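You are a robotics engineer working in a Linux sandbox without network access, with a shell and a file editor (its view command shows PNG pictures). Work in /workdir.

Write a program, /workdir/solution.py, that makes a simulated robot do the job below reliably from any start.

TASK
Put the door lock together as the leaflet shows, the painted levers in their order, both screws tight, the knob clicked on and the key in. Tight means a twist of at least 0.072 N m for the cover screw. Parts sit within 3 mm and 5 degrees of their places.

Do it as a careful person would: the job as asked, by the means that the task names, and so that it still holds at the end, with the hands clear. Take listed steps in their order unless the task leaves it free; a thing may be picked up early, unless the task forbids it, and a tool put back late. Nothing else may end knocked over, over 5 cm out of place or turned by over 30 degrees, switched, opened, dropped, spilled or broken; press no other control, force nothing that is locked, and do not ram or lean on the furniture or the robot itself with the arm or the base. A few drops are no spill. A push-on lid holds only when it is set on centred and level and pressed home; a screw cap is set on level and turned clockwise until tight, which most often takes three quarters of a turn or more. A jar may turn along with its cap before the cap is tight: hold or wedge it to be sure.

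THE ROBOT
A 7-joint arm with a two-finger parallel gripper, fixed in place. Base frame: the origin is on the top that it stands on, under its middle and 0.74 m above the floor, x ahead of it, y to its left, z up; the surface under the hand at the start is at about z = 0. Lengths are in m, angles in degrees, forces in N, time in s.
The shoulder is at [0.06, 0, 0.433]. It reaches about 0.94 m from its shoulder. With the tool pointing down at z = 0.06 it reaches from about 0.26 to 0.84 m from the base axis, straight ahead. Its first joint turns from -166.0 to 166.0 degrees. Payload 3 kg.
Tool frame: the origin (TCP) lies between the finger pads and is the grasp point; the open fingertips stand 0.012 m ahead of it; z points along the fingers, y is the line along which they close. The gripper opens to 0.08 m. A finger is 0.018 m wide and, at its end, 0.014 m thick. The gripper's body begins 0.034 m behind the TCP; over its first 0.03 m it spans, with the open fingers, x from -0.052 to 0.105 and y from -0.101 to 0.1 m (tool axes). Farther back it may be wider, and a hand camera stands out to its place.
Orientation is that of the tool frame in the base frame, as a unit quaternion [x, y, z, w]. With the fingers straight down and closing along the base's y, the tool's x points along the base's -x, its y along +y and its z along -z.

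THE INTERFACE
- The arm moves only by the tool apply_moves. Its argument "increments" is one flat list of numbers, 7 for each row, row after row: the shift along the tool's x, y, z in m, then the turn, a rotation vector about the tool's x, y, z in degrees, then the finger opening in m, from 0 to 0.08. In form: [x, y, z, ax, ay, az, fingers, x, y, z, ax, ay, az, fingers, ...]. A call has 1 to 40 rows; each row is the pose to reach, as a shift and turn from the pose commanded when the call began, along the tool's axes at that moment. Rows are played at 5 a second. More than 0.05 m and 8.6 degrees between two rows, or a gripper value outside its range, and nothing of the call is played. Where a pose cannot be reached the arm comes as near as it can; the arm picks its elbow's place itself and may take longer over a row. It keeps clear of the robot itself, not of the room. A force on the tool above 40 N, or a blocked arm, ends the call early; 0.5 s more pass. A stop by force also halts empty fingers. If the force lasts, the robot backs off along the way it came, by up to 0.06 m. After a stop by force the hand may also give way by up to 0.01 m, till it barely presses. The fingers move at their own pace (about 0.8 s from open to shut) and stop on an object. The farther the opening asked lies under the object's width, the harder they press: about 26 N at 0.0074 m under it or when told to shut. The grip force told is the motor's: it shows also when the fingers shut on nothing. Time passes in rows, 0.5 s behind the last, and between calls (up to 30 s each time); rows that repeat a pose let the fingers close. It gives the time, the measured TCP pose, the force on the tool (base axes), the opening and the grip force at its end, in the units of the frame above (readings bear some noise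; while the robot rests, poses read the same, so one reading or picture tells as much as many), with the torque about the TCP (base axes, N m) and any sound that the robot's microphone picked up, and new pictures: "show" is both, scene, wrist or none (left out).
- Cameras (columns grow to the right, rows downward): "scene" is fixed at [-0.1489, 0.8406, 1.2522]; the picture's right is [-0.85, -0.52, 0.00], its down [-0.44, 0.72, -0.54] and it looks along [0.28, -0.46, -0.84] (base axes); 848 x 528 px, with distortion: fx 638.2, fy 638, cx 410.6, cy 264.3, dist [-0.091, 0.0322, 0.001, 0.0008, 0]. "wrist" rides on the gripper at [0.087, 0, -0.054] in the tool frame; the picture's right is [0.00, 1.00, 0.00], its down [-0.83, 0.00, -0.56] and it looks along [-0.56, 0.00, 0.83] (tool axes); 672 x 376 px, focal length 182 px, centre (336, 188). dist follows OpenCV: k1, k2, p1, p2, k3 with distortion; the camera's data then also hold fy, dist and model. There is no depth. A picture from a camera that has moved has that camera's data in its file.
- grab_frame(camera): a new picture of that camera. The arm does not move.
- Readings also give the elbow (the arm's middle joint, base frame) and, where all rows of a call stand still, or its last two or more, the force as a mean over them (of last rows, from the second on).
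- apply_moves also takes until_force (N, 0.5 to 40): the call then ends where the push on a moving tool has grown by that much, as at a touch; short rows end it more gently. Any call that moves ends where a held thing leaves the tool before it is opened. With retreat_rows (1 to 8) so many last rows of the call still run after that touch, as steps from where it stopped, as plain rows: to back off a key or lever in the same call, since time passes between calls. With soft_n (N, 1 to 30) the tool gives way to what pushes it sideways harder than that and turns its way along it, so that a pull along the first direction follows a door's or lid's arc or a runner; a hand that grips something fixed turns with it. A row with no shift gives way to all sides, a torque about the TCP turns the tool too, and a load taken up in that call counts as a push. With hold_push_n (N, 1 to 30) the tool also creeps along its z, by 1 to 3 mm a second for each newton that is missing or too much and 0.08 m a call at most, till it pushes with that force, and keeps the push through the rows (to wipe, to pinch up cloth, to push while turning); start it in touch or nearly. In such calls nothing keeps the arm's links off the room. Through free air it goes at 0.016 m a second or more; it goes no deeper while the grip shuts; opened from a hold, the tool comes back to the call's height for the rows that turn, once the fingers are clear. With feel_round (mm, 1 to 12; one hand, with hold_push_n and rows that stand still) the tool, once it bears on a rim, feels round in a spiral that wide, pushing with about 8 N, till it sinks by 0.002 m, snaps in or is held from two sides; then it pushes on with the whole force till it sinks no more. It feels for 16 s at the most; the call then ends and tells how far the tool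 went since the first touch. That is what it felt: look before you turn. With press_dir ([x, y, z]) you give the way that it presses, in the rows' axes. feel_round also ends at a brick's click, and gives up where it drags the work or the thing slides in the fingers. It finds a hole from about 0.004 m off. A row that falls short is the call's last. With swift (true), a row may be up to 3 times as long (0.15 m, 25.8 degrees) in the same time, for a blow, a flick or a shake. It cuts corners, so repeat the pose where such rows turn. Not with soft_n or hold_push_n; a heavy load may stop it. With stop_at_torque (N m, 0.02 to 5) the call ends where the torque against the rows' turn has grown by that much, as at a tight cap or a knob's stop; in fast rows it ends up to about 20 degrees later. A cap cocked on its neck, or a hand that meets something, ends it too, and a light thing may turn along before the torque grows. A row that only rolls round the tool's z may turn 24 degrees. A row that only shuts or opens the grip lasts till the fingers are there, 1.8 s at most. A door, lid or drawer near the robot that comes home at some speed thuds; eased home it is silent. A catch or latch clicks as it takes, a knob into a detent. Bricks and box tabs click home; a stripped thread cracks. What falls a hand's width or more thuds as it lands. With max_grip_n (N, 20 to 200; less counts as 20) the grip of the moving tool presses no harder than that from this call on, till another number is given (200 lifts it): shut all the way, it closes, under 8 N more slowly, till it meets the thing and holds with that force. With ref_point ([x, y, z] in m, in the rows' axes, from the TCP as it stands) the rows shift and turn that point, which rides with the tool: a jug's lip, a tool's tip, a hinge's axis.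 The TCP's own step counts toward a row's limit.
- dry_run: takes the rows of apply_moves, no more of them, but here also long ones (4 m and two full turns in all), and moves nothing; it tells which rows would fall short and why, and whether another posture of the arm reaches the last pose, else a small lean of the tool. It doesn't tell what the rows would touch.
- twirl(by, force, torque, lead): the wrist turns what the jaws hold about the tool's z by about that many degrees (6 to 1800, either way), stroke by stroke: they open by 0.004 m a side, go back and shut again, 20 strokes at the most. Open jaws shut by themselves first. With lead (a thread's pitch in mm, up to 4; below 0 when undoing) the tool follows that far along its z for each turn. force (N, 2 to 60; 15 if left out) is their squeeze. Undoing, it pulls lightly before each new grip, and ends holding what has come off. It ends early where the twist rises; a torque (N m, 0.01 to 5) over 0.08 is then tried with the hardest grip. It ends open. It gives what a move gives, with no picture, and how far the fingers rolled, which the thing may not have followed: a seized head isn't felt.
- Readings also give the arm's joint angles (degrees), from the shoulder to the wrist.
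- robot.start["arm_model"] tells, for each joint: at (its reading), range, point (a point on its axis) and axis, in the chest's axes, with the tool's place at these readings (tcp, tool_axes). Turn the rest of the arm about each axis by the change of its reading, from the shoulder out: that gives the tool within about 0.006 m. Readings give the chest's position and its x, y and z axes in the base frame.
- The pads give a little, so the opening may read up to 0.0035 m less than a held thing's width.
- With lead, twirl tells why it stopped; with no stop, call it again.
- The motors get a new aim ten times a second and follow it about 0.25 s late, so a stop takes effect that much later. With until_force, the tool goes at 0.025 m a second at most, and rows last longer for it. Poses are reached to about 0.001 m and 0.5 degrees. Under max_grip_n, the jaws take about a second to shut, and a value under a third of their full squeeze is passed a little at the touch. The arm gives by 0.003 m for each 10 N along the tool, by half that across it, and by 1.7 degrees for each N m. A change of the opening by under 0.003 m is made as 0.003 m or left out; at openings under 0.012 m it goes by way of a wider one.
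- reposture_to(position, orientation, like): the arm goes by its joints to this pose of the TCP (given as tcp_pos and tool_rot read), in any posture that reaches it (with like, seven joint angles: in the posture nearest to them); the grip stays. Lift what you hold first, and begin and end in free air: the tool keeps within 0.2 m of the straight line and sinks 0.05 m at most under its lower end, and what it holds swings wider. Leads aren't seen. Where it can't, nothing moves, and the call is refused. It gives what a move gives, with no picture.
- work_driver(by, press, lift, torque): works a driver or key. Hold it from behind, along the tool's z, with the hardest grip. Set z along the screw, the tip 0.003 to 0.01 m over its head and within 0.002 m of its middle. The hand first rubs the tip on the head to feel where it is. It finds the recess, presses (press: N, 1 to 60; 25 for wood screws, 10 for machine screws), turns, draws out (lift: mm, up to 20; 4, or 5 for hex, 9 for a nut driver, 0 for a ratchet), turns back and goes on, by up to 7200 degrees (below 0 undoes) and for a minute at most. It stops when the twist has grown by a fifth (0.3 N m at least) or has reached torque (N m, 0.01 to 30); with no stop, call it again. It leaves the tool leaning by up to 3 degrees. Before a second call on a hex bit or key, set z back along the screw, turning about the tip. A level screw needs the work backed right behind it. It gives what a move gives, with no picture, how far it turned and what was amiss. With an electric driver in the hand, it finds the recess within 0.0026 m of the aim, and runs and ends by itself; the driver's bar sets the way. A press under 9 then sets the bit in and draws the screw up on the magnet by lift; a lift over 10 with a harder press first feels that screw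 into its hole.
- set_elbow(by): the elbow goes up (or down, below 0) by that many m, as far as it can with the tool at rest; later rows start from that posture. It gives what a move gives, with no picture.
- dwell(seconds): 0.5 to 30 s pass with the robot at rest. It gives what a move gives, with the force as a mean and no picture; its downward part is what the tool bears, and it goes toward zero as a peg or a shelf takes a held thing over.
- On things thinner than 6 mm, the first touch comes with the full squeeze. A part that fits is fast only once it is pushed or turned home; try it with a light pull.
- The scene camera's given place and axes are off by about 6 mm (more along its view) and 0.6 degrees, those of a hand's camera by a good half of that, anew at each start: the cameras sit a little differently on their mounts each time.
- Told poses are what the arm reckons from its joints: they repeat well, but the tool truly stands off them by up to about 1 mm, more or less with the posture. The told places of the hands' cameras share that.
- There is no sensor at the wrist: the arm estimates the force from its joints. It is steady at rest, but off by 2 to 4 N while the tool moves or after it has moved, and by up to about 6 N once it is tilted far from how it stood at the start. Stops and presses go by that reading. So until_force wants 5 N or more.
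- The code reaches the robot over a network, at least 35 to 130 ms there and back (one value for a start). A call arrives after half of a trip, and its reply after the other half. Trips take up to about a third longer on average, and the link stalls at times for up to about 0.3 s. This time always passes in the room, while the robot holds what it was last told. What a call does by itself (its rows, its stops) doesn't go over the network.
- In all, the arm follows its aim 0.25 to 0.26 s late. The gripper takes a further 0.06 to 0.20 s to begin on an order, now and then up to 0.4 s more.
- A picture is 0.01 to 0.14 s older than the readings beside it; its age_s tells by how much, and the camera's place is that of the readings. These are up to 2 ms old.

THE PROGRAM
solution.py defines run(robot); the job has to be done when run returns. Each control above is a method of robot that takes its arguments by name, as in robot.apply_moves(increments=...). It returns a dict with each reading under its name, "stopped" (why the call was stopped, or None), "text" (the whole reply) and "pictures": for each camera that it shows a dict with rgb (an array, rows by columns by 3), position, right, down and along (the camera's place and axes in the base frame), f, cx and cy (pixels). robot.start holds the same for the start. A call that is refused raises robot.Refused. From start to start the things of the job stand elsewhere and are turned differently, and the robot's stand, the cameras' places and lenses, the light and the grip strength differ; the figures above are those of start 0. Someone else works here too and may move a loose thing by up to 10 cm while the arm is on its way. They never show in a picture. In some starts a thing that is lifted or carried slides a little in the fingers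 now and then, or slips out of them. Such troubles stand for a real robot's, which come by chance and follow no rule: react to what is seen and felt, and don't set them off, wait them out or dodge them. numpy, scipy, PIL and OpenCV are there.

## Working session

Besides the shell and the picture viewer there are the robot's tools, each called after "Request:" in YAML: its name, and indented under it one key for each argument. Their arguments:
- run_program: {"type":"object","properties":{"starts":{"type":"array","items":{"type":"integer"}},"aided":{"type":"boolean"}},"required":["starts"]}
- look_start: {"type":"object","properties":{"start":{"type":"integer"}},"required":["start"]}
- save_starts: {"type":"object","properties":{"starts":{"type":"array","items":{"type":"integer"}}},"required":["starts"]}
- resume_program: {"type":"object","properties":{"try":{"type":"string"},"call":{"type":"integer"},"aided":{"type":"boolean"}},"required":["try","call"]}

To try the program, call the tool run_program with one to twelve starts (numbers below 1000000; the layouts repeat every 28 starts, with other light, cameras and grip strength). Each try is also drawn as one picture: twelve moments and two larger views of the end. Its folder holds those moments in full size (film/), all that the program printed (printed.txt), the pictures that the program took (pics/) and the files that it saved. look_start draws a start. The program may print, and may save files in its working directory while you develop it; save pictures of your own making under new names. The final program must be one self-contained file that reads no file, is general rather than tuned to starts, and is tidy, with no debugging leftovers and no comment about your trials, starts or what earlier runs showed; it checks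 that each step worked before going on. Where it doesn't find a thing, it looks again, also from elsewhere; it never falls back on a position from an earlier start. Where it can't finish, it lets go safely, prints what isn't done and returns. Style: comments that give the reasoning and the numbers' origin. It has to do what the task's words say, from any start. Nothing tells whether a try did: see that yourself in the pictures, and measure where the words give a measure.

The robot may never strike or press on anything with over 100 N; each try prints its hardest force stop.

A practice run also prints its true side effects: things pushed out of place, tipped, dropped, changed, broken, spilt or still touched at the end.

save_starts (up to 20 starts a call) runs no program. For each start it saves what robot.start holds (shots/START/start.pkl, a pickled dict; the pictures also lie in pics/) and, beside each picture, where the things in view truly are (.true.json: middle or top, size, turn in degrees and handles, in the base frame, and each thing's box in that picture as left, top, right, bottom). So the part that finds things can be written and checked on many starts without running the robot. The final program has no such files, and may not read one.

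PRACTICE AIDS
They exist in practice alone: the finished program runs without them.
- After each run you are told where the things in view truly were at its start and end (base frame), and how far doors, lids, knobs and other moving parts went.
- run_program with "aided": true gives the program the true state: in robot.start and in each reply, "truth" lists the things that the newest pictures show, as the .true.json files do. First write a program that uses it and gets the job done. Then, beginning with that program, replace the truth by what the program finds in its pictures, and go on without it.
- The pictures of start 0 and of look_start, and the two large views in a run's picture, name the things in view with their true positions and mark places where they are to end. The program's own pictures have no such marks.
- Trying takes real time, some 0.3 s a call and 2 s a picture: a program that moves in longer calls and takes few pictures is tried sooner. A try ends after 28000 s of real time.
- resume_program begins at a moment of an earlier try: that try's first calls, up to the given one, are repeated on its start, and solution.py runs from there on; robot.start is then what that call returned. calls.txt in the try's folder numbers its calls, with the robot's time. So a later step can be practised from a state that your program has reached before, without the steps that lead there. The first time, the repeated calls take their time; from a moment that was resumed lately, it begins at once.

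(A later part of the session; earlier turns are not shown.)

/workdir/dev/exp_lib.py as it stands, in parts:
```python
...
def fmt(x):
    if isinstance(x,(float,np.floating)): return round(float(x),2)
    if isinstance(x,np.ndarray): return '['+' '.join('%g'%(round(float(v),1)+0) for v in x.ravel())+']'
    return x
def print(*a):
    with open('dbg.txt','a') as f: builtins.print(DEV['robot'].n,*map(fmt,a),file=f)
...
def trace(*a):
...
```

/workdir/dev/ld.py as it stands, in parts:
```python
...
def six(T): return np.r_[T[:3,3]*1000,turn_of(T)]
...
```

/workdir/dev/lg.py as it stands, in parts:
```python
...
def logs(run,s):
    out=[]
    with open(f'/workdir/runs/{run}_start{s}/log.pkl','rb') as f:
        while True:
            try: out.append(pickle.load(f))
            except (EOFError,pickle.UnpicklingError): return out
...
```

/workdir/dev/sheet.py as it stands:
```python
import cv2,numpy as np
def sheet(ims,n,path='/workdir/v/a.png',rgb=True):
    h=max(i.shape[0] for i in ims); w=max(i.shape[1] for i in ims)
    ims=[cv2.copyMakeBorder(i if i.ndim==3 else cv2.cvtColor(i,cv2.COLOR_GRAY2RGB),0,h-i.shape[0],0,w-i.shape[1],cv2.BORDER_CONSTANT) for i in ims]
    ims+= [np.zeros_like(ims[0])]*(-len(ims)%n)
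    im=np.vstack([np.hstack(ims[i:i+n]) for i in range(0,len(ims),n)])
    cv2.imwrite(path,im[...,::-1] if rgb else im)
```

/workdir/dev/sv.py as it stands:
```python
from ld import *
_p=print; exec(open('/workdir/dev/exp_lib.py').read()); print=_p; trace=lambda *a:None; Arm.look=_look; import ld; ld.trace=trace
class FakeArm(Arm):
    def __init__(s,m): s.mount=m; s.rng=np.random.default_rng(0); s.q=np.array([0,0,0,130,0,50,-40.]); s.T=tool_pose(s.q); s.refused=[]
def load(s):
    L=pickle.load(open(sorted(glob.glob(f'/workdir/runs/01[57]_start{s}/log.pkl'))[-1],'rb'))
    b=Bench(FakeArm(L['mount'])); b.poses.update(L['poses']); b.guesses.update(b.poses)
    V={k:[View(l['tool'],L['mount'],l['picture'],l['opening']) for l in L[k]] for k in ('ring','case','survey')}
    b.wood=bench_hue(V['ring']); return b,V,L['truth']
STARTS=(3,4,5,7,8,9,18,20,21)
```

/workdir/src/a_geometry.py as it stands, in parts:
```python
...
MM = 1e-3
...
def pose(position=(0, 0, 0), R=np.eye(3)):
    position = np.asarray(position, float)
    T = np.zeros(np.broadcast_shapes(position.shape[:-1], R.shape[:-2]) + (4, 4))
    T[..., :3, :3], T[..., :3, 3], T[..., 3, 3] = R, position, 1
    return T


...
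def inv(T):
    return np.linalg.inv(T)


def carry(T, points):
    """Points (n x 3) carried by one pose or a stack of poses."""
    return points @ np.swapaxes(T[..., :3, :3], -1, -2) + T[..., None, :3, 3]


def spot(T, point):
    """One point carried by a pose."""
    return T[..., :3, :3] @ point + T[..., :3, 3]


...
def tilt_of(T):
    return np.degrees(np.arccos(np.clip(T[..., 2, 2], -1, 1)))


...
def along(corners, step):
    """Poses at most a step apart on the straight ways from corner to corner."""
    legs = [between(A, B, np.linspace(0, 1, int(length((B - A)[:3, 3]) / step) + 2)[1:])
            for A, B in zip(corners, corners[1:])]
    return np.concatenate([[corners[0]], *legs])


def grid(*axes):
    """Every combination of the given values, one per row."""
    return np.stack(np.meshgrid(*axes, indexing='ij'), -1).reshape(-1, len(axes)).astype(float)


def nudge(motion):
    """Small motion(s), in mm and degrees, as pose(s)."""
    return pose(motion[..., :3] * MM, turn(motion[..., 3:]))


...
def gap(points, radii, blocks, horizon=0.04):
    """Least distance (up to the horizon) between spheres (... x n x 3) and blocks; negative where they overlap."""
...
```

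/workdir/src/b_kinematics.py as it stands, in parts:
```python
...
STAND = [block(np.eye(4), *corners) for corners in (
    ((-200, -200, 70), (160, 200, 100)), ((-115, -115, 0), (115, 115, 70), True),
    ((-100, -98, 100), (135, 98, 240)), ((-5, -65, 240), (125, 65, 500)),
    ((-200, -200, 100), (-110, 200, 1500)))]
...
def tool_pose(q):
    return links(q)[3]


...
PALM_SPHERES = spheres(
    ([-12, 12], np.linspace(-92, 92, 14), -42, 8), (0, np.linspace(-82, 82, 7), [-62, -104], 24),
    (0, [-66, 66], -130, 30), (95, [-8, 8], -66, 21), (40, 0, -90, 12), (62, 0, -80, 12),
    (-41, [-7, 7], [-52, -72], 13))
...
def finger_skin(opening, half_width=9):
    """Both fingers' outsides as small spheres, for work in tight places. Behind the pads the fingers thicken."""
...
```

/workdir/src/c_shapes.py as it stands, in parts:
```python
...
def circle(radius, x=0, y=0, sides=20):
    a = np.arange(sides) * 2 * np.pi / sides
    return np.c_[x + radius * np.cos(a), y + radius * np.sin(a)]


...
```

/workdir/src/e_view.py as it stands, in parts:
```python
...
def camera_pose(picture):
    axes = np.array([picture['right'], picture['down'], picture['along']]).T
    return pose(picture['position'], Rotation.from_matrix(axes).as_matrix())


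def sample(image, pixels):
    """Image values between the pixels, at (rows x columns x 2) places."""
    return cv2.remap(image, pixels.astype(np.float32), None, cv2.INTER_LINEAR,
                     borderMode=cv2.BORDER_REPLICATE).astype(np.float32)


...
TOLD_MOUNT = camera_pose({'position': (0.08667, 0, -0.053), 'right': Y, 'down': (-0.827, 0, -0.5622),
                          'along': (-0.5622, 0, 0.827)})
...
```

```bash
cd /workdir/dev; cat > d.sh <<'EOF'
#!/bin/sh
# d.sh run start from to [width]
awk -v a=$3 -v b=$4 '$1+0>=a && $1+0<=b' ../runs/$1_start$2/dbg.txt | grep -vE "^[0-9]+ (${X:-sight})" | sed -E 's/stopped in row [0-9]+: //; s/(first|second) screw/\1/; s/ lever//g' | cut -c1-${5:-135}
EOF
chmod +x d.sh; ./d.sh 022 88 668 800; echo; ./d.sh 022 107 800 850
```

```text
669 check cover 0.72 0.79 [0 -0.5 0.4 0.1 0 0.2] vs [-0.3 1 -0.3 0.4 0.1]
669 FITTED cover t=1657 cpu=112 sim=1052 mem=245
679 inspect first 3 0.73 vs [0.3 1.4 -0.2 0 0]
679 plan first 15.45 8.6 22.6 [] True [0.6 0.3 25.5 -9.9 37.1 28.9]
686 standoff first 0.45 vs [93.3 -210.5 -0.2 0 0]
688 down first [0.4 0.4 -0.2 -0.1 -0.1 0] 0 False
690 shut first 7.8 8.6 35.3
690 held first 0.34 vs [1 1.2 -0.2 0 0]
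693 watch first 0.4 0.4 [0 0 0 0 0 0] vs [94.7 -210.3 85.4 0 0]
699 watch first 0.41 0.41 [0 0 0 0 0 0] vs [0.5 1.3 1.1 0 -0.9]
701 watch first 0.4 0.59 [0 0 9 0 0 0] vs [0.8 0.9 -7.7 0 -0.9]
703 peck first [0 0 0] [-0.5 -0.1 0.1] 0.0 False vs [0.6 1.6 -7.7 0 0.1]
704 watch first 0.6 0.6 [0 0 0 0 0 0] vs [0.6 1.8 -8.4 0 0.1]
710 check first 0.31 0.48 [-0.7 0.6 0 0 0 0] vs [0.5 -4.2 -1.8 0 -70]
710 FITTED first t=1734 cpu=115 sim=1115 mem=245
725 inspect second 3 0.8 vs [1 1.3 -0.2 0 0]
725 plan second 6.04 8.6 22.6 [] True [0 0 22.5 0 0 -60]
733 standoff second 0.49 vs [1 0.8 -0.2 0 0]
735 down second [0.3 -0.4 -0.1 -0.3 0.2 0] 0 False
737 shut second 7.8 8.6 35.2
737 held second 0.4 vs [-0.4 1.4 -0.2 0 -2]
740 watch second 0.41 0.41 [0 0 0.2 0 0 0] vs [0.1 1.3 -1.2 0 -2]
748 watch second 0.21 0.47 [0 0 3.8 0 0 0] vs [0.3 1.6 -4.3 0 -1.8]
750 watch second 0.36 0.36 [0 0 0 0 0 0] vs [0.7 1.6 -4.4 0 -1.8]
752 peck second [0 0 0] [0.3 -0.3 -1.6] 0.0 False vs [0.8 0.7 -3.8 0 -1.8]
753 watch second 0.31 0.46 [0 0 6.1 0 0 0] vs [0.7 1.2 -9.7 0 -1.8]
759 check second 0.65 0.45 [0.8 -0.3 0.1 0 0 0] vs [0.1 0.8 0.9 0 0]
759 FITTED second t=1831 cpu=117 sim=1187 mem=245
767 twirl first the force on the tool passed its limit at 40 N (the readings are from after the stop); the commanded pose is now the me
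770 first: the first screw did not come tight.
778 twirl first the jaws are shut, and hold nothing 0.0 -1.8
781 first: the first screw did not come tight.
789 twirl first the jaws are shut, and hold nothing 0.0 -0.9
792 first: the first screw did not come tight.
793 GAVE UP first no way on with the first screw

803 check second 0.73 0.42 [0.7 0.5 0.1 0 0 0] vs [0.7 0.5 0.2 0 0]
803 FITTED second t=1873 cpu=119 sim=1295 mem=286
811 twirl first None 1080.0 2.1
812 twirl first None 930.0 2.1
813 twirl first the force on the tool passed its limit at 40 N (the readings are from after the stop); the commanded pose is now the me
816 first: the first screw did not come tight.
825 twirl first the jaws are shut, and hold nothing 0.0 0.0
828 first: the first screw did not come tight.
836 twirl first the jaws are shut, and hold nothing 0.0 -0.1
839 first: the first screw did not come tight.
840 GAVE UP first no way on with the first screw
849 twirl second None 1080.0 2.0
850 twirl second None 1080.0 4.6
```

```bash
cd /workdir/dev; cat > wz.py <<'EOF'
import re,glob,sys
from collections import defaultdict
O=defaultdict(list); N=0
for d in sorted(glob.glob(f'/workdir/runs/{sys.argv[1]}_start*')):
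    s=d.split('start')[1]; prev=0
    for l in open(d+'/dbg.txt'):
        m=re.match(r'(\d+) held .* vs \[(.*)\]',l)
        if m: prev=float(m[2].split()[2]) if m[2] else 0
        m=re.match(r'(\d+) watch ([a-z ]+) ([\d.]+) ([\d.]+) \[(.*)\] vs \[(.+)\]',l)
        if not m: continue
        x=[float(v) for v in m[5].split()]; v=[float(v) for v in m[6].split()]
        if max(map(abs,v[:3]))>20: prev-=0; continue
        N+=1; jump=m[3]!=m[4]; e=f'{s}:{m[1]} {m[2][:4]} {m[3]}>{m[4]} z{x[2]} a{x[4]} e{v[2]}'
        if jump: O['false' if abs(v[2])>abs(prev)+1.5 else 'true' if abs(x[2])>1.5 else 'small'].append(e)
        elif abs(v[2])>2.5 and abs(prev)<2: O['missed'].append(e)
        prev=v[2]
print(N)
for k in O: print(k,len(O[k]),'; '.join(O[k]).replace('0.','.'))
EOF
python3 wz.py 022; python3 lg.py 022 88:699,701,740,748,750,753 2>&1 | tail -3
```

```text
874
false 23 102:736 spri .47>.69 z5.0 a.3 e-5.5; 104:227 dead .34>.74 z1.8 a-3.0 e-3.2; 104:324 red  .35>.53 z4.9 a-2.2 e-5.7; 104:361 red  .25>.41 z2.0 a3.3 e-9.5; 104:619 gree .38>.59 z2.7 a-1.6 e-4.2; 104:725 snib .48>.71 z3.0 a-3.8 e-3.8; 104:1233 latc .27>.55 z4.4 a-2.7 e-4.5; 104:1559 firs .43>.72 z4.8 a.0 e-4.8; 109:480 spri .45>.61 z2.1 a.4 e-2.3; 109:1124 knob .27>.51 z2.0 a-4.8 e-2.1; 111:282 latc .35>.77 z1.2 a-3.2 e2.5; 88:509 latc .16>.5 z6.0 a-1.4 e-1.3; 88:701 firs .4>.59 z9.0 a.0 e-7.7; 88:748 seco .21>.47 z3.8 a.0 e-4.3; 88:753 seco .31>.46 z6.1 a.0 e-9.7; 90:841 firs .51>.69 z3.8 a.0 e-4.8; 92:223 dead .21>.53 z2.1 a-16.9 e2.9; 92:842 firs .33>.56 z3.5 a.0 e-4.2; 92:882 seco .22>.48 z7.0 a.0 e-7.2; 98:532 snib .61>.84 z2.3 a-2.6 e-3.1; 98:1039 seco .21>.55 z13.0 a.0 e-13.4; 98:1525 spin .52>.7 z4.1 a-3.2 e-5.6; 98:1564 spin .41>.65 z1.7 a-2.7 e-7.5
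small 30 102:781 latc .5>.83 z-.2 a2.3 e-.4; 102:816 latc .33>.89 z-.3 a7.1 e.1; 102:873 latc .24>.63 z1.5 a-5.6 e-2.1; 102:886 latc .32>.58 z.3 a-5.3 e-2.1; 102:899 latc .41>.86 z-1.3 a-7.1 e-.1; 104:559 yell .43>.6 z-.1 a-.9 e-2.9; 104:681 oran .34>.53 z.9 a.5 e-3.7; 104:688 oran .41>.6 z.1 a-1.5 e-3.9; 104:1467 cove .54>.75 z.8 a1.1 e-2.3; 104:1472 cove .43>.71 z-.6 a.0 e-2.1; 107:1208 key .62>.87 z-.2 a-5.7 e1.9; 111:594 spri .53>.78 z-.1 a3.0 e-.5; 111:800 cove .3>.83 z.5 a-2.4 e-.3; 111:984 keep .72>.88 z.2 a-.4 e.1; 111:1084 spin .25>.78 z-.9 a-.2 e.3; 87:1168 spin .56>.72 z.1 a3.2 e.0; 87:1176 spin .73>.92 z-.1 a-4.2 e.5; 88:221 red  .42>.7 z1.3 a.4 e.3; 88:444 spri .47>.63 z.8 a3.0 e-.1; 88:451 spri .55>.7 z1.0 a2.9 e-.9; 90:1086 spin .53>.84 z-.3 a4.8 e-.4; 90:1099 spin .59>.76 z.1 a-5.5 e-.2; 93:661 spri .53>.75 z-.4 a2.9 e-.2; 93:668 spri .44>.73 z-.9 a3.0 e1.1; 98:202 dead .64>.82 z1.1 a-2.8 e.0; 98:1306 keep .75>.91 z.4 a-1.1 e-1.4; 98:1439 spin .51>.76 z-.1 a6.9 e-2.1; 98:1447 spin .53>.73 z.1 a-6.1 e-1.8; 98:1493 spin .46>.82 z-1.0 a-6.1 e-1.1; 98:1519 spin .29>.79 z.8 a-2.5 e-2.1
missed 4 104:449 blue .46>.46 z.0 a.3 e-2.7; 87:1259 knob .64>.64 z.0 a-.1 e-14.8; 90:1173 knob .56>.56 z.0 a.0 e-15.4; 93:1526 key .47>.47 z.0 a.0 e-2.8
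true 11 104:1458 cove .27>.82 z3.7 a.2 e-1.0; 87:1014 seco .43>.71 z1.9 a.0 e-1.4; 92:256 dead .2>.84 z4.4 a.2 e1.5; 92:342 gree .41>.7 z2.9 a-.2 e-.6; 92:981 keep .45>.87 z3.3 a.0 e.8; 92:1099 rose .15>.75 z4.7 a.4 e.9; 92:1137 knob .3>.45 z2.0 a1.9 e.8; 93:265 red  .3>.7 z2.7 a.4 e.3; 93:813 cove .34>.81 z2.5 a.5 e-.5; 93:949 seco .32>.76 z2.1 a.0 e-.6; 93:1254 keep .09>.74 z4.7 a.3 e-.8
```

View /workdir/v/a.png

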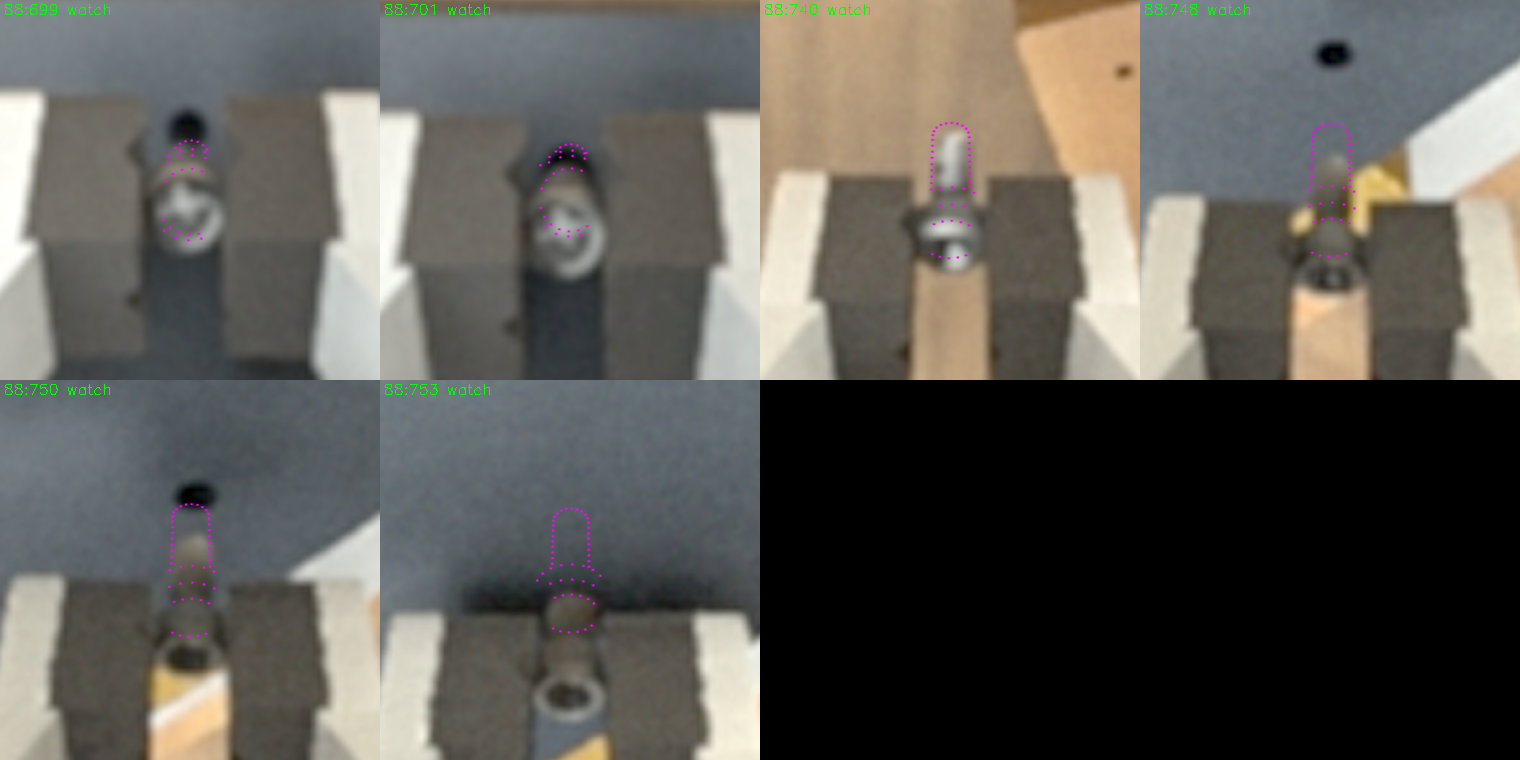

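```bash
cd /workdir/dev; grep -E "^(809|810|811|812|813) " ../runs/022_start107/trace.txt | sed -E 's/q=\[[^]]*\]//' | cut -c1-220; for s in 87 92 93 98 111 102 109 90; do echo -n "$s: "; grep " twirl " ../runs/022_start$s/dbg.txt | sed -E 's/^([0-9]+) twirl (.)[a-z]* screw (.{0,14}).* ([-0-9.]+ [-0-9.]+)$/\2 \3 \4;/' | tr '\n' ' '; echo; done; grep -h " check .*screw" ../runs/022_start*/dbg.txt | sed -E 's/.*screw ([0-9.]+) .* ([-0-9.]+)\]$/\1(\2)/' | tr '\n' ' '; echo; ./d.sh 022 104 100 150 330; grep -h " down " ../runs/022_start104/dbg.txt | head -8 | cut -c1-70
```

```text
809 1.6s apply_moves {'increments': (1, [0.0, -0.0, -0.0, -0.0, 0.0, 0.0, 20.0]), 'show': 'wrist'} -> t=1302.6 p=[0.3329, -0.1521, 0.0848] F=[0.0, -0.3, 2.2] w=0.0198   
810 1.8s apply_moves {'increments': (7, [-0.5, -0.4, 20.1, 0.2, 0.1, 0.1, 20.0]), 'until_force': 6} -> t=1304.8 p=[0.3331, -0.1526, 0.0643] F=[0.8, -2.1, 0.2] w=0.0198   
811 70.1s twirl {'by': 1080, 'force': 25, 'torque': 0.1, 'lead': 0.8} -> t=1366.5 p=[0.3331, -0.1528, 0.0622] F=[0.4, -1.9, 0.4] w=0.0148   
812 81.3s twirl {'by': 1080, 'force': 25, 'torque': 0.1, 'lead': 0.8} -> t=1427.1 p=[0.333, -0.1502, 0.0622] F=[1.3, -0.6, 1.6] w=0.0153   
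813 38.6s twirl {'by': 1080, 'force': 25, 'torque': 0.1, 'lead': 0.8} -> t=1451.7 p=[0.3335, -0.1526, 0.0641] F=[0.0, -1.9, 1.1] w=0.0001  the force on the tool passed its limit at 40 N (the readings are from after the s
87: f None 1080.0 4.0; f None 990.0 4.2; f the twist at t 260.0 3.6; s None 1080.0 3.8; s the force on t 190.0 4.2; s None 758.0 2.6; s None 740.0 2.8; s None 409.0 3.6; s the twist at t 130.0 3.8; 
92: f None 980.0 3.3; f None 659.0 4.7; f None 411.0 4.3; f the twist at t 132.0 4.0; s None 1080.0 1.4; s None 1080.0 3.3; s the twist at t 99.0 3.5; 
93: f the jaws are s 0.0 0.0; f the jaws are s 0.0 0.0; f the jaws are s 0.0 0.7; s None 1020.0 3.3; s None 709.0 4.6; s the twist at t 412.0 3.8; 
98: f None 1010.0 2.0; f None 1070.0 4.2; f the twist at t 101.0 4.5; s the jaws are s 0.0 -0.1; s the jaws are s 0.0 -0.1; s the jaws are s 0.0 -0.1; 
111: f None 1080.0 2.9; f None 876.0 4.8; f the twist at t 37.0 4.6; s None 1080.0 1.5; s None 900.0 2.8; s None 900.0 2.9; s None 900.0 2.9; s None 900.0 3.2; s the jaws are s 0.0 0.1; s the jaws are s 0.0 -0.3; 
102: f None 1030.0 3.4; f None 762.0 4.3; f the twist at t 364.0 4.1; s None 930.0 4.9; s None 605.0 4.8; s the force on t 518.0 4.9; s the jaws are s 0.0 0.0; s the jaws are s 0.0 -0.1; 
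109: f None 1080.0 3.2; f None 764.0 4.5; f the twist at t 143.0 4.5; s None 1020.0 2.4; s the twist at t 439.0 4.3; 
90: f the jaws are s 0.0 0.0; f the jaws are s 0.0 0.2; f the jaws are s 0.0 0.0; s None 1080.0 1.8; s None 950.0 3.0; s the twist at t 142.0 3.8; 
0.68(0) 0.66(0) 0.29(-71) 0.75(0) 0.73(0) 0.59(0) 0.58(0) 0.73(0) 0.7(0) 0.59(0) 0.59(0) 0.31(-70) 0.65(0) 0.46(-78) 0.6(-78) 0.7(0) 0.7(0) 0.7(0) 0.64(0) 0.22(-70) 
132 survey [313.8 85.1 -1.3 0.1 0 -90] {'case': 0.91, 'leafle': 0.85, 'driver': 0.71, 'rack': 0.77, 'pin bl': 0.98, 'cover': 0.65, 'keep': 0.87, 'red le': 0.67, 'blue l': 0.66, 'green ': 0.71, 'orange': 0.83, 'yellow': 0.74, 'latch ': 0.69, 'deadbo': 0.72, 'knob': 0.75, 'rose': 0.9, 'snib': 0.73, 'follow': 0.73, 'key': 0.6, 'spi
140 inspect follower 3 0.84 vs [-1.5 -2.1 0.3 -0.3 0]
140 plan follower 12.62 13.6 27.6 [] True [0 0 29.5 0 0 -30]
145 standoff follower 0.24 vs [-1.7 -2.1 0.3 -0.3 0]
147 down follower [-2.1 -0.4 -2 0.2 0.1 -0.3] 0 False
147 follower: the fingers met something beside the follower.
147 down follower [-2.1 -0.4 -2 0.2 0.1 -0.3] 0 False
165 down follower [-1.7 0.9 -2.1 -0.3 0 -0.2] 0 False
182 down follower [-0.8 -0.3 -4.7 0 0.1 0.2] 0 True
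203 down follower [-2.8 -0.4 -2.4 -0.1 0 -0.1] 0 False
222 down deadbolt [-1.2 1.3 0.6 -0.4 0.2 0] 2 False
262 down red lever [-2.3 -1.7 -1.6 0 0.1 0.1] 0 False
278 down red lever [-1.6 0.9 -2.3 0.1 -0.1 0.1] 0 False
297 down red lever [-1.9 -0.7 -2.4 0 -0.1 -0.2] 0 False
```

```bash
cd /workdir/dev; grep -n "TOLD_MOUNT" ../src/*.py | cut -c1-170; sed -n '/^def logs/,/^def view_of/p' lg.py | head -14; cat > k.py <<'EOF'
import re
from ld import *
for s in (87,92,93,98,104,107,111,88,102,109,90):
    P={}
    for l in open(f'/workdir/runs/022_start{s}/trace.txt'):
        m=re.match(r'(\d+) .* p=\[(.*?)\]',l)
        if m: P[int(m[1])]=np.array(eval(m[2]))
    f=open(f'/workdir/runs/022_start{s}/log.pkl','rb'); D=[]
    for k in range(150):
        e=pickle.load(f)
        if e['tag']=='look': D.append(spot(inv(e['tool']),P[e['n']])*1000); L=e
    print(s,np.mean(D,0).round(2),np.std(D,0).round(2),fmt(six(inv(TOLD_MOUNT)@L['mount'])),L['f'],L['c'])
EOF
python3 k.py; grep -E "^(144|145|146|147) " ../runs/022_start104/trace.txt | cut -c1-200
```

```text
../src/e_view.py:21:TOLD_MOUNT = camera_pose({'position': (0.08667, 0, -0.053), 'right': Y, 'down': (-0.827, 0, -0.5622),
../src/e_view.py:139:    return pose(shifts[total.argmax()]) @ TOLD_MOUNT
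../src/f_arm.py:19:        self.robot, self.rng, self.mount = robot, np.random.default_rng(0), TOLD_MOUNT
../src/f_arm.py:134:        self.aim = self.T = camera_pose(picture) @ inv(TOLD_MOUNT)
def logs(run,s):
    out=[]
    with open(f'/workdir/runs/{run}_start{s}/log.pkl','rb') as f:
        while True:
            try: out.append(pickle.load(f))
            except (EOFError,pickle.UnpicklingError): return out
def view_of(l):
144 1.0s apply_moves {'increments': (2, [0.0, 0.0, 42.5, -0.0, -0.0, -0.0, 27.6])} -> t=289.8 p=[0.3737, 0.2039, 0.07] F=[-1.5, -0.6, -0.1] w=0.0278 q=[11, 32, 9, 146, -69, 5, -175]  
145 1.8s apply_moves {'increments': (1, [-0.0, 0.0, 0.0, 0.0, 0.0, -0.0, 27.6]), 'show': 'wrist'} -> t=290.6 p=[0.3737, 0.2036, 0.0703] F=[-1.5, -0.7, -0.2] w=0.0278 q=[11, 32, 9, 146, -69, 5, -175]  
146 1.8s apply_moves {'increments': (9, [-1.7, -0.7, 33.0, 0.1, 0.3, -0.2, 27.6]), 'until_force': 8} -> t=293.1 p=[0.3725, 0.2016, 0.0371] F=[0.3, 0.0, 0.5] w=0.0278 q=[18, 39, 1, 141, -78, 1, -166]  
147 1.2s apply_moves {'increments': (4, [-0.3, -0.1, 5.8, 0.0, 0.0, -0.0, 27.6]), 'until_force': 6} -> t=294.5 p=[0.3728, 0.2018, 0.0315] F=[0.8, -0.7, 0.5] w=0.0278 q=[19, 40, 0, 140, -80, 0, -164]  Traceback (most recent call last):
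  File "/workdir/dev/k.py", line 12, in <module>
    print(s,np.mean(D,0).round(2),np.std(D,0).round(2),fmt(six(inv(TOLD_MOUNT)@L['mount'])),L['f'],L['c'])
                                                       ^^^
NameError: name 'fmt' is not defined. Did you mean: 'fit'?
```

```bash
cd /workdir/dev; sed -i 's/^from ld import/from sv import/' k.py; python3 k.py; sed -n '/^def mount_from_pads/,$p' ../src/e_view.py; python3 - <<'EOF'
from sv import *
print([fmt(six(inv(TOLD_MOUNT)@inv(pose(r['tcp_pos'],Rotation.from_quat(r['tool_rot']).as_matrix()))@camera_pose(r['pictures']['wrist']))) for r in (pickle.load(open(f'/workdir/shots/{k}/start.pkl','rb')) for k in (1,2,20))])
EOF
```

```text
87 [ 0.1 -0.1 -0. ] [0.5 0.4 0.2] [1.6 1.6 5.9 0.4 -0.2 0.1] 181.7 [336. 188.]
92 [ 0.2 -0.  -0.1] [0.4 0.5 0.2] [0.6 -2.8 0.1 0.2 0 0] 181.7 [336. 188.]
93 [ 0.  -0.1 -0.1] [0.4 0.5 0.2] [-0.1 0.1 -0.6 -0.1 -0.2 0.1] 181.7 [336. 188.]
98 [-1.6 -0.  -1.2] [0.4 0.5 0.2] [2.6 4.7 -0.3 -0.1 -0.1 0.5] 181.7 [336. 188.]
104 [-2.   0.1 -1.7] [0.6 0.6 0.2] [0.8 4.5 0.2 -0.2 0 0] 181.7 [336. 188.]
107 [ 0.1  0.  -0.2] [0.6 0.5 0.3] [-0.5 1.4 -5.4 0.4 0 0.3] 181.7 [336. 188.]
111 [ 0.2  0.2 -0.1] [0.5 0.4 0.2] [1.6 -0.5 0.1 0.2 -0.1 0.2] 181.7 [336. 188.]
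88 [-0.1 -0.1 -0.1] [0.4 0.3 0.2] [0.7 2.8 -2.7 -0.1 0.2 -0.2] 181.7 [336. 188.]
102 [ 0.1 -0.2 -0.1] [0.5 0.4 0.2] [2.3 1 -5.7 0.3 -0.1 0.1] 181.7 [336. 188.]
109 [ 0.1  0.1 -0.2] [0.5 0.4 0.2] [0 -0.4 3.7 -0.1 -0.1 0.3] 181.7 [336. 188.]
90 [ 0.3 -0.1 -0.1] [0.5 0.4 0.2] [-2.1 1.9 -2.9 -0.2 0.2 -0.4] 181.7 [336. 188.]
def mount_from_pads(views):
    """The camera's mount, shifted so that the dark finger pads lie on their pictures (to about 1 mm)."""
    shifts, total = grid(*[np.arange(-10, 11)] * 3) * MM, 0
    for view in views:
        light = np.log(view.smooth.sum(-1, dtype=np.float32) + 30)
        for T in finger_poses(view.tool, view.opening):
            rim = PAD.points[PAD.visible(spot(inv(T), view.eye))][::3] - PAD.middle
            inner, outer = (sample(light, view.project(carry(T, PAD.middle + scale * rim)
                                                       - (shifts @ view.tool[:3, :3].T)[:, None]))
                            for scale in (0.87, 1.13))
            total += np.clip(outer - inner, -0.4, 0.4).sum(1)
    return pose(shifts[total.argmax()]) @ TOLD_MOUNT


def calibrate(views, mount, case):
    """Fit the camera's mount and the case's pose together to pictures from many sides.

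    The case fixes how the camera is turned, the finger pads where it sits. Each picture
    may also be shifted by a few tenths of a mm, as the arm's reckoning varies with its posture.
    """
    stiffness = 1 / np.r_[2, 2, 2, 0.5, 0.5, 0.5, 5, 5, 1, 0.1, 0.1, 2, np.full(3 * len(views), 0.35)] ** 2
    total, shape = np.zeros(len(stiffness)), THINGS['case']
    for reach in np.geomspace(5, 1.2, 12):
        H, g = np.diag(stiffness), -stiffness * total
        for view, own in zip(views, np.arange(12, len(total)).reshape(-1, 3)):
            view.remount(mount)
            T = pose(total[own] * MM) @ case
            match = Match(view, shape, T, view.edge_points(shape, T), reach)
            terms = [(match, np.c_[-match.jacobian(view.T), match.jacobian(T), match.slopes], np.r_[:12, own])]
            for T in finger_poses(view.tool, view.opening):
                shown = PAD.visible(spot(inv(T), view.eye))
                match = Match(view, PAD, T, shown[PAD.points[shown, 1] > 1.5 * MM], min(reach, 3))
                terms.append((match, -match.jacobian(view.T), np.r_[:6]))
            for match, J, columns in terms:
                H[np.ix_(columns, columns)] += J.T * match.weights @ J
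                g[columns] += J.T * match.weights @ match.errors
        step = np.linalg.solve(H, g)
        total, mount, case = total + step, mount @ nudge(step[:6]), case @ nudge(step[6:12])
    return mount, case
['[-0.6 0.1 0.2 0 0 0]', '[-0.7 -0.1 0.1 -0.1 0 0]', '[0.2 -0.6 0.1 -0.1 0 0]']
```

```bash
cd /workdir/dev; for s in 87 92 111 102 109 90; do echo -n "$s: "; grep " twirl " ../runs/022_start$s/trace.txt | grep -v "hold nothing" | sed -E 's/.* p=\[[-0-9.]+, [-0-9.]+, 0.0([0-9]+)\] F=\[[-0-9.]+, [-0-9.]+, ([-0-9.]+)\] w=0.0([0-9]+) q=\[[^]]*, ([-0-9]+)\] (.{0,9}).*/z\1 F\2 w\3 q\4 \5;/' | tr '\n' ' '; echo; done; grep -h " twirl " ../runs/022_start102/trace.txt | grep -E "limit|torque a" | sed 's/.*\] //' | cut -c1-330; grep -h " twirl " ../runs/01[0-9]*/trace.txt | grep -c "limit at"; grep -h " twirl " ../runs/01[0-9]*/trace.txt | grep -c "torque asked"
```

```text
87: z607 F2.2 w15 q53  ; z605 F0.6 w15 q104  ; z611 F1.5 w157 q-6 the twist; z606 F0.6 w15 q107  ; z602 F1.2 w15 q91 the force; z622 F0.6 w144 q104  ; z62 F0.7 w147 q116  ; z612 F1.6 w147 q-79  ; z61 F2.2 w144 q34 the twist; 
92: z62 F-1.3 w15 q99  ; z606 F0.3 w15 q64  ; z61 F-0.9 w156 q1  ; z613 F-2.9 w147 q-26 the twist; z633 F1.2 w144 q70  ; z614 F-1.8 w147 q69  ; z612 F-2.4 w144 q14 the twist; 
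111: z619 F1.5 w15 q78  ; z6 F0.4 w15 q40  ; z602 F0.9 w15 q66 the twist; z633 F-0.1 w154 q108  ; z62 F1.4 w143 q108  ; z619 F-0.7 w145 q111  ; z619 F0.2 w145 q109  ; z616 F2.0 w145 q107  ; 
102: z604 F-1.3 w15 q110  ; z595 F-1.4 w15 q53  ; z597 F-0.6 w15 q-3 the twist; z592 F-1.7 w15 q36  ; z593 F-1.9 w15 q8  ; z592 F0.6 w349 q95 the force; 
109: z615 F0.5 w151 q1  ; z602 F0.2 w151 q6  ; z602 F-0.8 w151 q46 the twist; z618 F0.2 w148 q113  ; z599 F0.1 w148 q11 the twist; 
90: z628 F-1.2 w152 q63  ; z616 F-0.2 w144 q106  ; z608 F-1.7 w144 q43 the twist; 
the twist at the wrist rose to the torque asked for 
the force on the tool passed its limit at 40 N (the readings are from after the stop); the commanded pose is now the measured one 
0
5
```

```bash
cd /workdir/dev; X='sight|watch|standoff|held|peck|check' ./d.sh 022 102 198 602 105 | awk '$1<245 || ($1>300 && $1<320) || $1>395' | grep -vE "FITTED|inspect|down|shut" ; grep -E "^(448|450|472|589) " ../runs/022_start102/trace.txt | cut -c1-420
```

```text
198 plan red 30.59 25.4 39.4 ['yellow'] True [38 -0.7 10 0 0 0]
205 plan yellow 34.67 29.2 43.2 ['red'] False [38 -2.6 10 0 0 0]
214 red: the fingers met something beside the yellow.
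225 plan red 30.95 25.4 39.4 ['yellow'] True [38 -0.7 10 0 0 0]
236 plan yellow 42.14 29.2 43.2 ['red'] False [38 -2.6 10 0 0 -180]
243 red: the fingers met something beside the yellow.
303 plan yellow 42.67 29.2 43.2 ['red'] False [58 -2.6 12.1 0 0 0]
405 plan blue 38.52 0.0 14.0 ['orange'] None [42.1 -22.4 12.5 -40.6 40.6 83.2]
412 plan orange 35.41 0.0 14.0 ['blue'] None [42.1 -23.1 12.8 -35.2 35.2 84.9]
425 slid orange [0 40 0] [0.3 38.8 0.8] False [0.8 -2.4 -1.3]
437 plan blue 38.53 0.0 14.0 ['orange'] None [42.1 -22.4 12.5 -40.6 40.6 83.2]
445 plan orange 18.98 28.2 42.2 [] False [38 -2.1 10 0 0 0]
450 blue: the arm would come too near its own body.
460 plan blue 38.52 0.0 14.0 ['orange'] None [42.1 -22.4 12.5 -40.6 40.6 83.2]
466 plan orange 27.64 28.2 42.2 [] False [58 -2.1 10 0 0 0]
472 blue: the arm would come too near its own body.
479 blue: the hand cannot get at the blue.
486 plan blue 39.02 0.0 14.0 ['orange'] None [41.8 -20 13.6 -45.2 43.4 81.2]
497 plan orange 28.12 28.2 42.2 [] False [38 -2.1 10 0 0 -180]
500 blue: the arm would come too near its own body.
501 GAVE UP blue no way on with the blue
508 plan yellow -2.75 29.2 43.2 [] True [38 -2.6 10 0 0 0]
543 plan green 2.08 26.3 40.3 [] True [38 -1.1 12.1 0 0 0]
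586 plan orange 5.25 28.2 42.2 [] True [38 -2.1 10 0 0 0]
589 orange: the arm would come too near its own body.
596 plan orange 13.94 28.2 42.2 [] True [38 -2.1 10 0 0 180]
602 orange: the arm would come too near its own body.
448 2.1s reposture_to {'position': [0.026, 0.316, 0.112], 'like': [85, 29, 19, 139, 145, -16, -40]} -> t=778.0 p=[0.026, 0.3166, 0.1127] F=[0.2, 1.6, -0.2] w=0.0144 q=[84, 29, 20, 139, 142, -16, -36]  
450 0.4s dry_run {'increments': (3, [-0.0, -0.0, 86.8, 0.0, -0.0, -0.0, 42.2])} -> would fall short: row 3 (row 3: the arm would meet the robot's body; short by 0.034 m and 0.0 degrees; no clear posture reaches the last pose from here; it does with the tool turned by [-15.0, 1.0, 0.0] degrees about the base axes)
472 0.3s dry_run {'increments': (3, [-0.0, -0.0, 87.1, 0.0, -0.0, -0.0, 42.2])} -> would fall short: row 3 (row 3: the arm would meet the robot's body; short by 0.036 m and 0.0 degrees; no clear posture reaches the last pose from here; it does with the tool turned by [-15.0, 1.0, 0.0] degrees about the base axes)
589 0.3s dry_run {'increments': (3, [-0.0, -0.0, 86.8, 0.0, -0.0, -0.0, 42.2])} -> would fall short: row 3 (row 3: the arm would meet the robot's body; short by 0.034 m and 0.0 degrees; no clear posture reaches the last pose from here; it does with the tool turned by [-15.0, 1.0, 0.0] degrees about the base axes)
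```

```bash
cd /workdir/dev; cat > k.py <<'EOF'
import re,glob
from sv import *
R=[]
for f in sorted(glob.glob('/workdir/runs/0[12]*/trace.txt')):
    for l in open(f):
        m=re.search(r' p=\[(.*?)\].* q=\[(.*?)\]',l)
        if m: T=tool_pose(np.array(eval(m[2]),float)); T[:3,3]=eval(m[1])
        m=re.match(r"(\d+) .*dry_run \{'increments': \(\d+, (\[.*?\])\)\} -> (.*)",l)
        if m:
            r=np.array(eval(m[2])); G=T@nudge(r[:6]); tools=along([T,G],0.005)
            g=gap(carry(tools,PALM_SPHERES[:,:3])[...,None,:],PALM_SPHERES[:,3:],STAND[:1]).min(0)*1000; bad="robot's body" in m[3]
            fg=finger_skin(r[6]/1000); fg=gap(carry(tools,fg[:,:3]),fg[:,3],STAND[:1]).min()*1000
            if g.min()<24 or bad: R.append((round(g.min()),bad,f"{f.split('/')[3].replace('_start','/')}:{m[1]}",(PALM_SPHERES[g.argmin(),:3]*1000).astype(int).tolist(),round(fg)))
print('; '.join(f"{g}{' REFUSED' if b else ''} {n} {p} f{fg}".replace(', ',',') for g,b,n,p,fg in sorted(R)))
EOF
python3 k.py
```

```text
-24 REFUSED 016/14:6 [95,-8,-66] f40; -24 REFUSED 016/14:7 [95,-8,-66] f30; 0 022/98:319 [12,-92,-42] f22; 3 019/5:878 [-12,92,-42] f40; 3 022/104:1447 [95,-8,-66] f21; 3 022/109:666 [-41,-7,-52] f40; 4 019/11:662 [-12,-92,-42] f40; 4 022/109:671 [-41,-7,-72] f40; 4 022/88:640 [-41,7,-72] f36; 4 022/93:1469 [12,-92,-42] f-3; 4 022/98:275 [12,-92,-42] f16; 4 022/98:324 [12,-92,-42] f27; 5 019/13:645 [-41,-7,-52] f30; 5 022/87:603 [12,21,-42] f3; 6 019/0:774 [0,82,-62] f40; 6 022/104:1389 [-41,7,-52] f24; 6 022/87:598 [12,21,-42] f-1; 7 022/107:545 [12,-7,-42] f12; 8 019/11:468 [95,8,-66] f7; 8 019/26:515 [95,-8,-66] f40; 8 020/1:107 [0,82,-62] f40; 8 021/7:281 [-41,-7,-52] f40; 8 022/107:302 [-41,-7,-72] f23; 8 022/107:325 [0,-27,-62] f23; 9 019/13:182 [0,-82,-62]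 f40; 9 022/92:660 [62,0,-80] f5; 10 022/107:468 [0,-82,-62] f40; 10 022/92:407 [0,-82,-62] f40; 10 022/92:665 [62,0,-80] f25; 10 REFUSED 022/102:472 [0,-82,-62] f40; 10 REFUSED 022/102:616 [0,-82,-62] f40; 10 REFUSED 022/102:626 [0,82,-62] f40; 11 019/5:201 [-41,7,-52] f39; 11 022/104:1358 [95,8,-66] f8; 11 022/92:468 [0,-82,-62] f40; 11 REFUSED 022/102:450 [0,-82,-62] f40; 11 REFUSED 022/102:500 [0,82,-62] f40; 11 REFUSED 022/102:589 [0,-82,-62] f40; 11 REFUSED 022/102:954 [0,82,-62] f40; 11 REFUSED 022/102:985 [0,82,-62] f40; 12 018/10:466 [95,-8,-66] f19; 12 018/10:588 [95,-8,-66] f40; 12 019/22:684 [0,82,-62] f40; 12 022/104:1363 [95,8,-66] f15; 12 022/107:1172 [-41,-7,-72] f40; 12 022/107:1213 [0,-82,-104] f40; 12 022/93:374 [0,-82,-62] f40; 12 022/93:427 [0,-82,-62] f40; 12 REFUSED 022/102:602 [0,82,-62] f40; 12 REFUSED 022/102:935 [0,-82,-62] f40; 12 REFUSED 022/102:970 [0,-82,-62] f40; 13 022/93:785 [-12,92,-42] f40; 14 019/7:399 [95,8,-66] f40; 14 020/17:127 [0,-82,-62] f40; 15 020/17:150 [0,-82,-62] f40; 15 021/24:215 [12,-77,-42] f40; 15 022/88:604 [95,8,-66] f1; 15 022/88:609 [95,8,-66] f9; 15 022/93:796 [-12,92,-42] f40; 15 REFUSED 019/7:387 [0,-82,-62] f40; 16 019/5:894 [95,8,-66] f40; 16 022/107:348 [95,8,-66] f20; 16 022/111:686 [95,8,-66] f40; 16 022/92:726 [0,54,-62] f33; 16 022/93:891 [-12,92,-42] f40; 17 022/87:1242 [-41,-7,-52] f40; 17 022/90:607 [0,-82,-62] f40; 17 022/93:754 [-12,77,-42] f40; 18 021/24:264 [95,8,-66] f40; 18 022/111:754 [95,-8,-66] f24; 18 022/111:759 [95,-8,-66] f7; 18 022/90:691 [95,8,-66] f40; 18 022/90:696 [95,8,-66] f40; 18 022/98:404 [0,-82,-62] f40; 18 022/98:447 [12,-92,-42] f38; 19 022/93:400 [12,-92,-42] f13; 19 022/93:406 [12,-92,-42] f26; 20 019/19:848 [95,-8,-66] f40; 20 019/19:979 [95,-8,-66] f40; 20 022/87:627 [-41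,7,-52] f40; 20 022/98:452 [12,-92,-42] f40; 21 019/2:893 [-41,7,-72] f40; 21 019/5:985 [-12,77,-42] f40; 21 019/7:164 [95,8,-66] f40; 21 022/111:784 [-41,7,-52] f40; 22 022/90:773 [0,82,-62] f40; 22 022/92:687 [-41,7,-72] f40; 22 022/93:1093 [-41,7,-52] f40; 22 022/93:1098 [-41,7,-52] f40; 23 022/93:1441 [95,8,-66] f40; 23 022/93:301 [0,-82,-62] f40; 24 019/7:276 [-12,-92,-42] f40; 30 REFUSED 016/14:5 [95,-8,-66] f40; 40 REFUSED 016/14:8 [-12,-92,-42] f-1; 40 REFUSED 016/14:9 [-12,-92,-42] f40
```

```bash
cd /workdir/dev; python3 - <<'EOF'
s=open('k.py').read()
s=s.replace("tools=along([T,G],0.005)","tools=G[None]").replace("g.min()<24 or bad","g.min()<19 and abs(PALM_SPHERES[g.argmin(),1])>.07").replace("(PALM_SPHERES[g.argmin(),:3]*1000)","(spot(G,PALM_SPHERES[g.argmin(),:3])*1000)").replace("round(fg)","round(180-tilt_of(G))")
exec(s)
EOF
grep "^387 " ../runs/019_start7/trace.txt | cut -c100-330
```

```text
2 022/98:319 [165,62,61] f27; 3 019/5:878 [4,-227,74] f25; 4 022/93:1469 [-80,-212,69] f69; 6 019/0:774 [177,-224,78] f0; 7 022/98:275 [190,72,64] f38; 8 019/11:662 [191,-176,76] f15; 9 019/13:182 [193,182,95] f0; 9 020/1:107 [192,-7,77] f0; 10 022/107:468 [169,233,87] f0; 10 022/92:407 [194,68,84] f2; 10 REFUSED 022/102:472 [39,234,87] f0; 10 REFUSED 022/102:616 [18,234,87] f1; 10 REFUSED 022/102:626 [19,234,86] f0; 11 022/92:468 [195,60,88] f0; 11 REFUSED 022/102:450 [19,234,87] f0; 11 REFUSED 022/102:500 [18,235,87] f0; 11 REFUSED 022/102:589 [18,235,87] f0; 11 REFUSED 022/102:954 [18,235,86] f1; 11 REFUSED 022/102:985 [18,235,87] f0; 12 019/22:684 [196,-104,76] f1; 12 022/107:1213 [175,-137,132] f60; 12 022/93:374 [196,129,86] f1; 12 022/93:427 [196,126,90] f2; 12 REFUSED 022/102:602 [18,235,87] f0; 12 REFUSED 022/102:935 [20,235,87] f0; 12 REFUSED 022/102:970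 [18,235,88] f1; 13 022/93:785 [145,-221,101] f1; 14 020/17:127 [148,-237,77] f0; 15 020/17:150 [148,-239,77] f0; 15 021/24:215 [160,-223,102] f0; 15 022/93:796 [145,-223,101] f1; 15 REFUSED 019/7:387 [-17,239,87] f0; 16 022/93:891 [144,-223,103] f0; 17 022/90:607 [181,234,87] f0; 17 022/93:754 [159,-224,102] f0; 18 022/98:404 [201,179,86] f0; 18 022/98:447 [185,105,70] f39; 19 022/93:400 [186,31,64] f52
t: row 3 (row 3: the arm would meet the robot's body; short by 0.034 m and 0.0 degrees; no clear posture reaches the last pose from here; it does with the tool turned by [-10.0, 11.0, 0.0] degrees about the base axes)
```

```bash
cd /workdir/dev; ls ../runs/022_start102/film | tr '\n' ' '; python3 - <<'EOF'
import cv2,glob,numpy as np,pickle,sys
sys.argv=['x']
from sv import *
f=sorted(glob.glob('/workdir/runs/022_start102/film/*'))
a=cv2.imread(f[3]); 
L=[]
with open('/workdir/runs/022_start102/log.pkl','rb') as h:
    for k in range(400):
        e=pickle.load(h)
        if e['tag']=='look' and 430<e['n']<590: L.append(e)
def score(e):
    C=e['tool']@e['mount']; p=spot(inv(C),np.array([0,.2,.09])); return -abs(p[0]/p[2])-2*abs(p[1]/p[2]+.3) if p[2]>.05 else -9
e=max(L,key=score); b=cv2.imdecode(e['png'],1)[...,::-1].copy(); C=e['tool']@e['mount']
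for P in grid(np.arange(-200,161,20),[200],[70,100])*MM:
    p=spot(inv(C),P)
    if p[2]>0: cv2.circle(b,tuple((p[:2]/p[2]*182+[336,188]).astype(int)),1,(0,0,255),-1)
cv2.imwrite('/workdir/v/a.png',np.hstack([cv2.resize(a,None,fx=376/a.shape[0],fy=376/a.shape[0]),b]))
EOF
```

```text
00_0s.png 01_59s.png 02_105s.png 03_217s.png 04_375s.png 05_582s.png 06_804s.png 07_994s.png 08_1222s.png 09_1668s.png 10_2154s.png 11_2535s.png 
```

View /workdir/v/a.png

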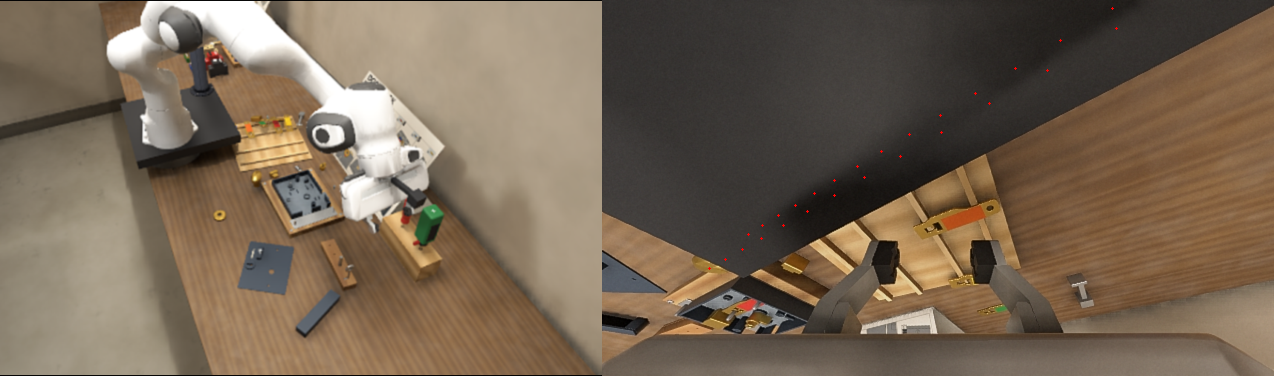

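```bash
cd /workdir/dev; cat > k.py <<'EOF'
import sys; sys.argv=['x']
from sv import *
from lg import logs
for s in (102,87,93,104,107,88):
    tot={k:np.zeros(81) for k in ('+y','-y','+x')}; d=np.arange(-40,41)
    for e in logs('022',s):
        if e['tag']!='look': continue
        C=e['tool']@e['mount']; im=None
        for k in tot:
            ax,sg={'+y':(1,1),'-y':(1,-1),'+x':(0,1)}[k]; base=160 if ax==0 else 200
            if sg*C[ax,3]*1000>base-15: continue
            P=np.zeros((81,12,3)); P[...,2]=100; P[...,ax]=sg*(base+d[:,None]); P[...,1-ax]=np.linspace(-60,140,12)
            p=carry(inv(C),P.reshape(-1,3)*MM).reshape(81,12,3); uv=p[...,:2]/p[...,2:]*181.7+[335.5,187.5]
            ok=((p[...,2]>.03)&(uv[...,0]>2)&(uv[...,0]<669)&(uv[...,1]>2)&(uv[...,1]<235)).all(0)
            if ok.any():
                im=np.log(cv2.imdecode(e['png'],1).sum(-1)+30.).astype(np.float32) if im is None else im
                tot[k]+=np.gradient(sample(im,uv[:,ok]).sum(1))
    print(s,{k:(int(d[v.argmax()]),round(float(v.max()))) for k,v in tot.items()})
EOF
python3 k.py; grep -n "200" ../src/[bd]_*.py | cut -c1-140
```

```text
102 {'+y': (18, 10), '-y': (8, 0), '+x': (-11, 1)}
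87 {'+y': (17, 2), '-y': (40, 0), '+x': (19, 2)}
93 {'+y': (20, 2), '-y': (-27, 0), '+x': (-13, 3)}
104 {'+y': (14, 3), '-y': (32, 1), '+x': (-40, 0)}
107 {'+y': (18, 1), '-y': (-19, 0), '+x': (-13, 2)}
88 {'+y': (16, 0), '-y': (-36, 0), '+x': (-40, 0)}
../src/b_kinematics.py:18:    ((-200, -200, 70), (160, 200, 100)), ((-115, -115, 0), (115, 115, 70), True),
../src/b_kinematics.py:20:    ((-200, -200, 100), (-110, 200, 1500)))]
../src/d_parts.py:50:    'stand': Thing('grey', [box(-200, 160, -200, 200, 70, 100), lathe([(115, 0), (115, 70)], sides=40)],
```

```bash
cd /workdir/dev; sed -i 's/            if sg\*C\[ax,3\]\*1000>base-15: continue/            zz=70 if sg*C[ax,3]*1000>base+10 else 100/; s/P\[...,2\]=100/P[...,2]=zz/; s/(uv\[...,1\]<235))/(uv[...,1]<235)\&(p[...,2]<.35))/' k.py; python3 k.py
```

```text
102 {'+y': (27, 10), '-y': (-37, 0), '+x': (-10, 3)}
87 {'+y': (16, 11), '-y': (28, 2), '+x': (-11, 7)}
93 {'+y': (16, 4), '-y': (-16, 5), '+x': (22, 8)}
104 {'+y': (15, 8), '-y': (-28, 2), '+x': (-9, 10)}
107 {'+y': (18, 8), '-y': (0, 7), '+x': (8, 5)}
88 {'+y': (17, 5), '-y': (-7, 1), '+x': (12, 2)}
```

```bash
cd /workdir/dev; cat > k.py <<'EOF'
import sys; sys.argv=['x']
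from sv import *
from lg import logs,view_of
ims=[]
for s,c in ((102,(160,220,85)),(93,(160,220,85)),(92,(160,-200,85)),(107,(160,-200,85))):
    def score(e):
        C=e['tool']@e['mount']; p=spot(inv(C),np.array(c)*MM); return -abs(p[0]/p[2])-2*abs(p[1]/p[2]+.3)-4*p[2] if p[2]>.05 else -9
    for e in sorted((e for e in logs('022',s) if e['tag']=='look' and e['n']>60),key=score)[-2:]:
        b=cv2.resize(cv2.imdecode(e['png'],1)[...,::-1],None,fx=2,fy=2); b=((b/255.)**.6*255).astype(np.uint8); C=e['tool']@e['mount']
        f=lambda P:(lambda p:(p[:2]/max(p[2],1e-3)*181.7+[336,188])*2)(spot(inv(C),P))
        for P in np.r_[grid(np.arange(-200,161,10),[220,-200],[70,100]),grid([160],np.arange(-200,221,10),[70,100])]*MM: cv2.circle(b,tuple(f(P).astype(int)),1,(0,0,255),-1)
        ims.append(cv2.getRectSubPix(b,(340,260),tuple(map(float,f(np.array(c)*MM)))))
cv2.imwrite('/workdir/v/a.png',np.vstack([np.hstack(ims[:4]),np.hstack(ims[4:])]))
EOF
python3 k.py
```

```text
(no output)
```

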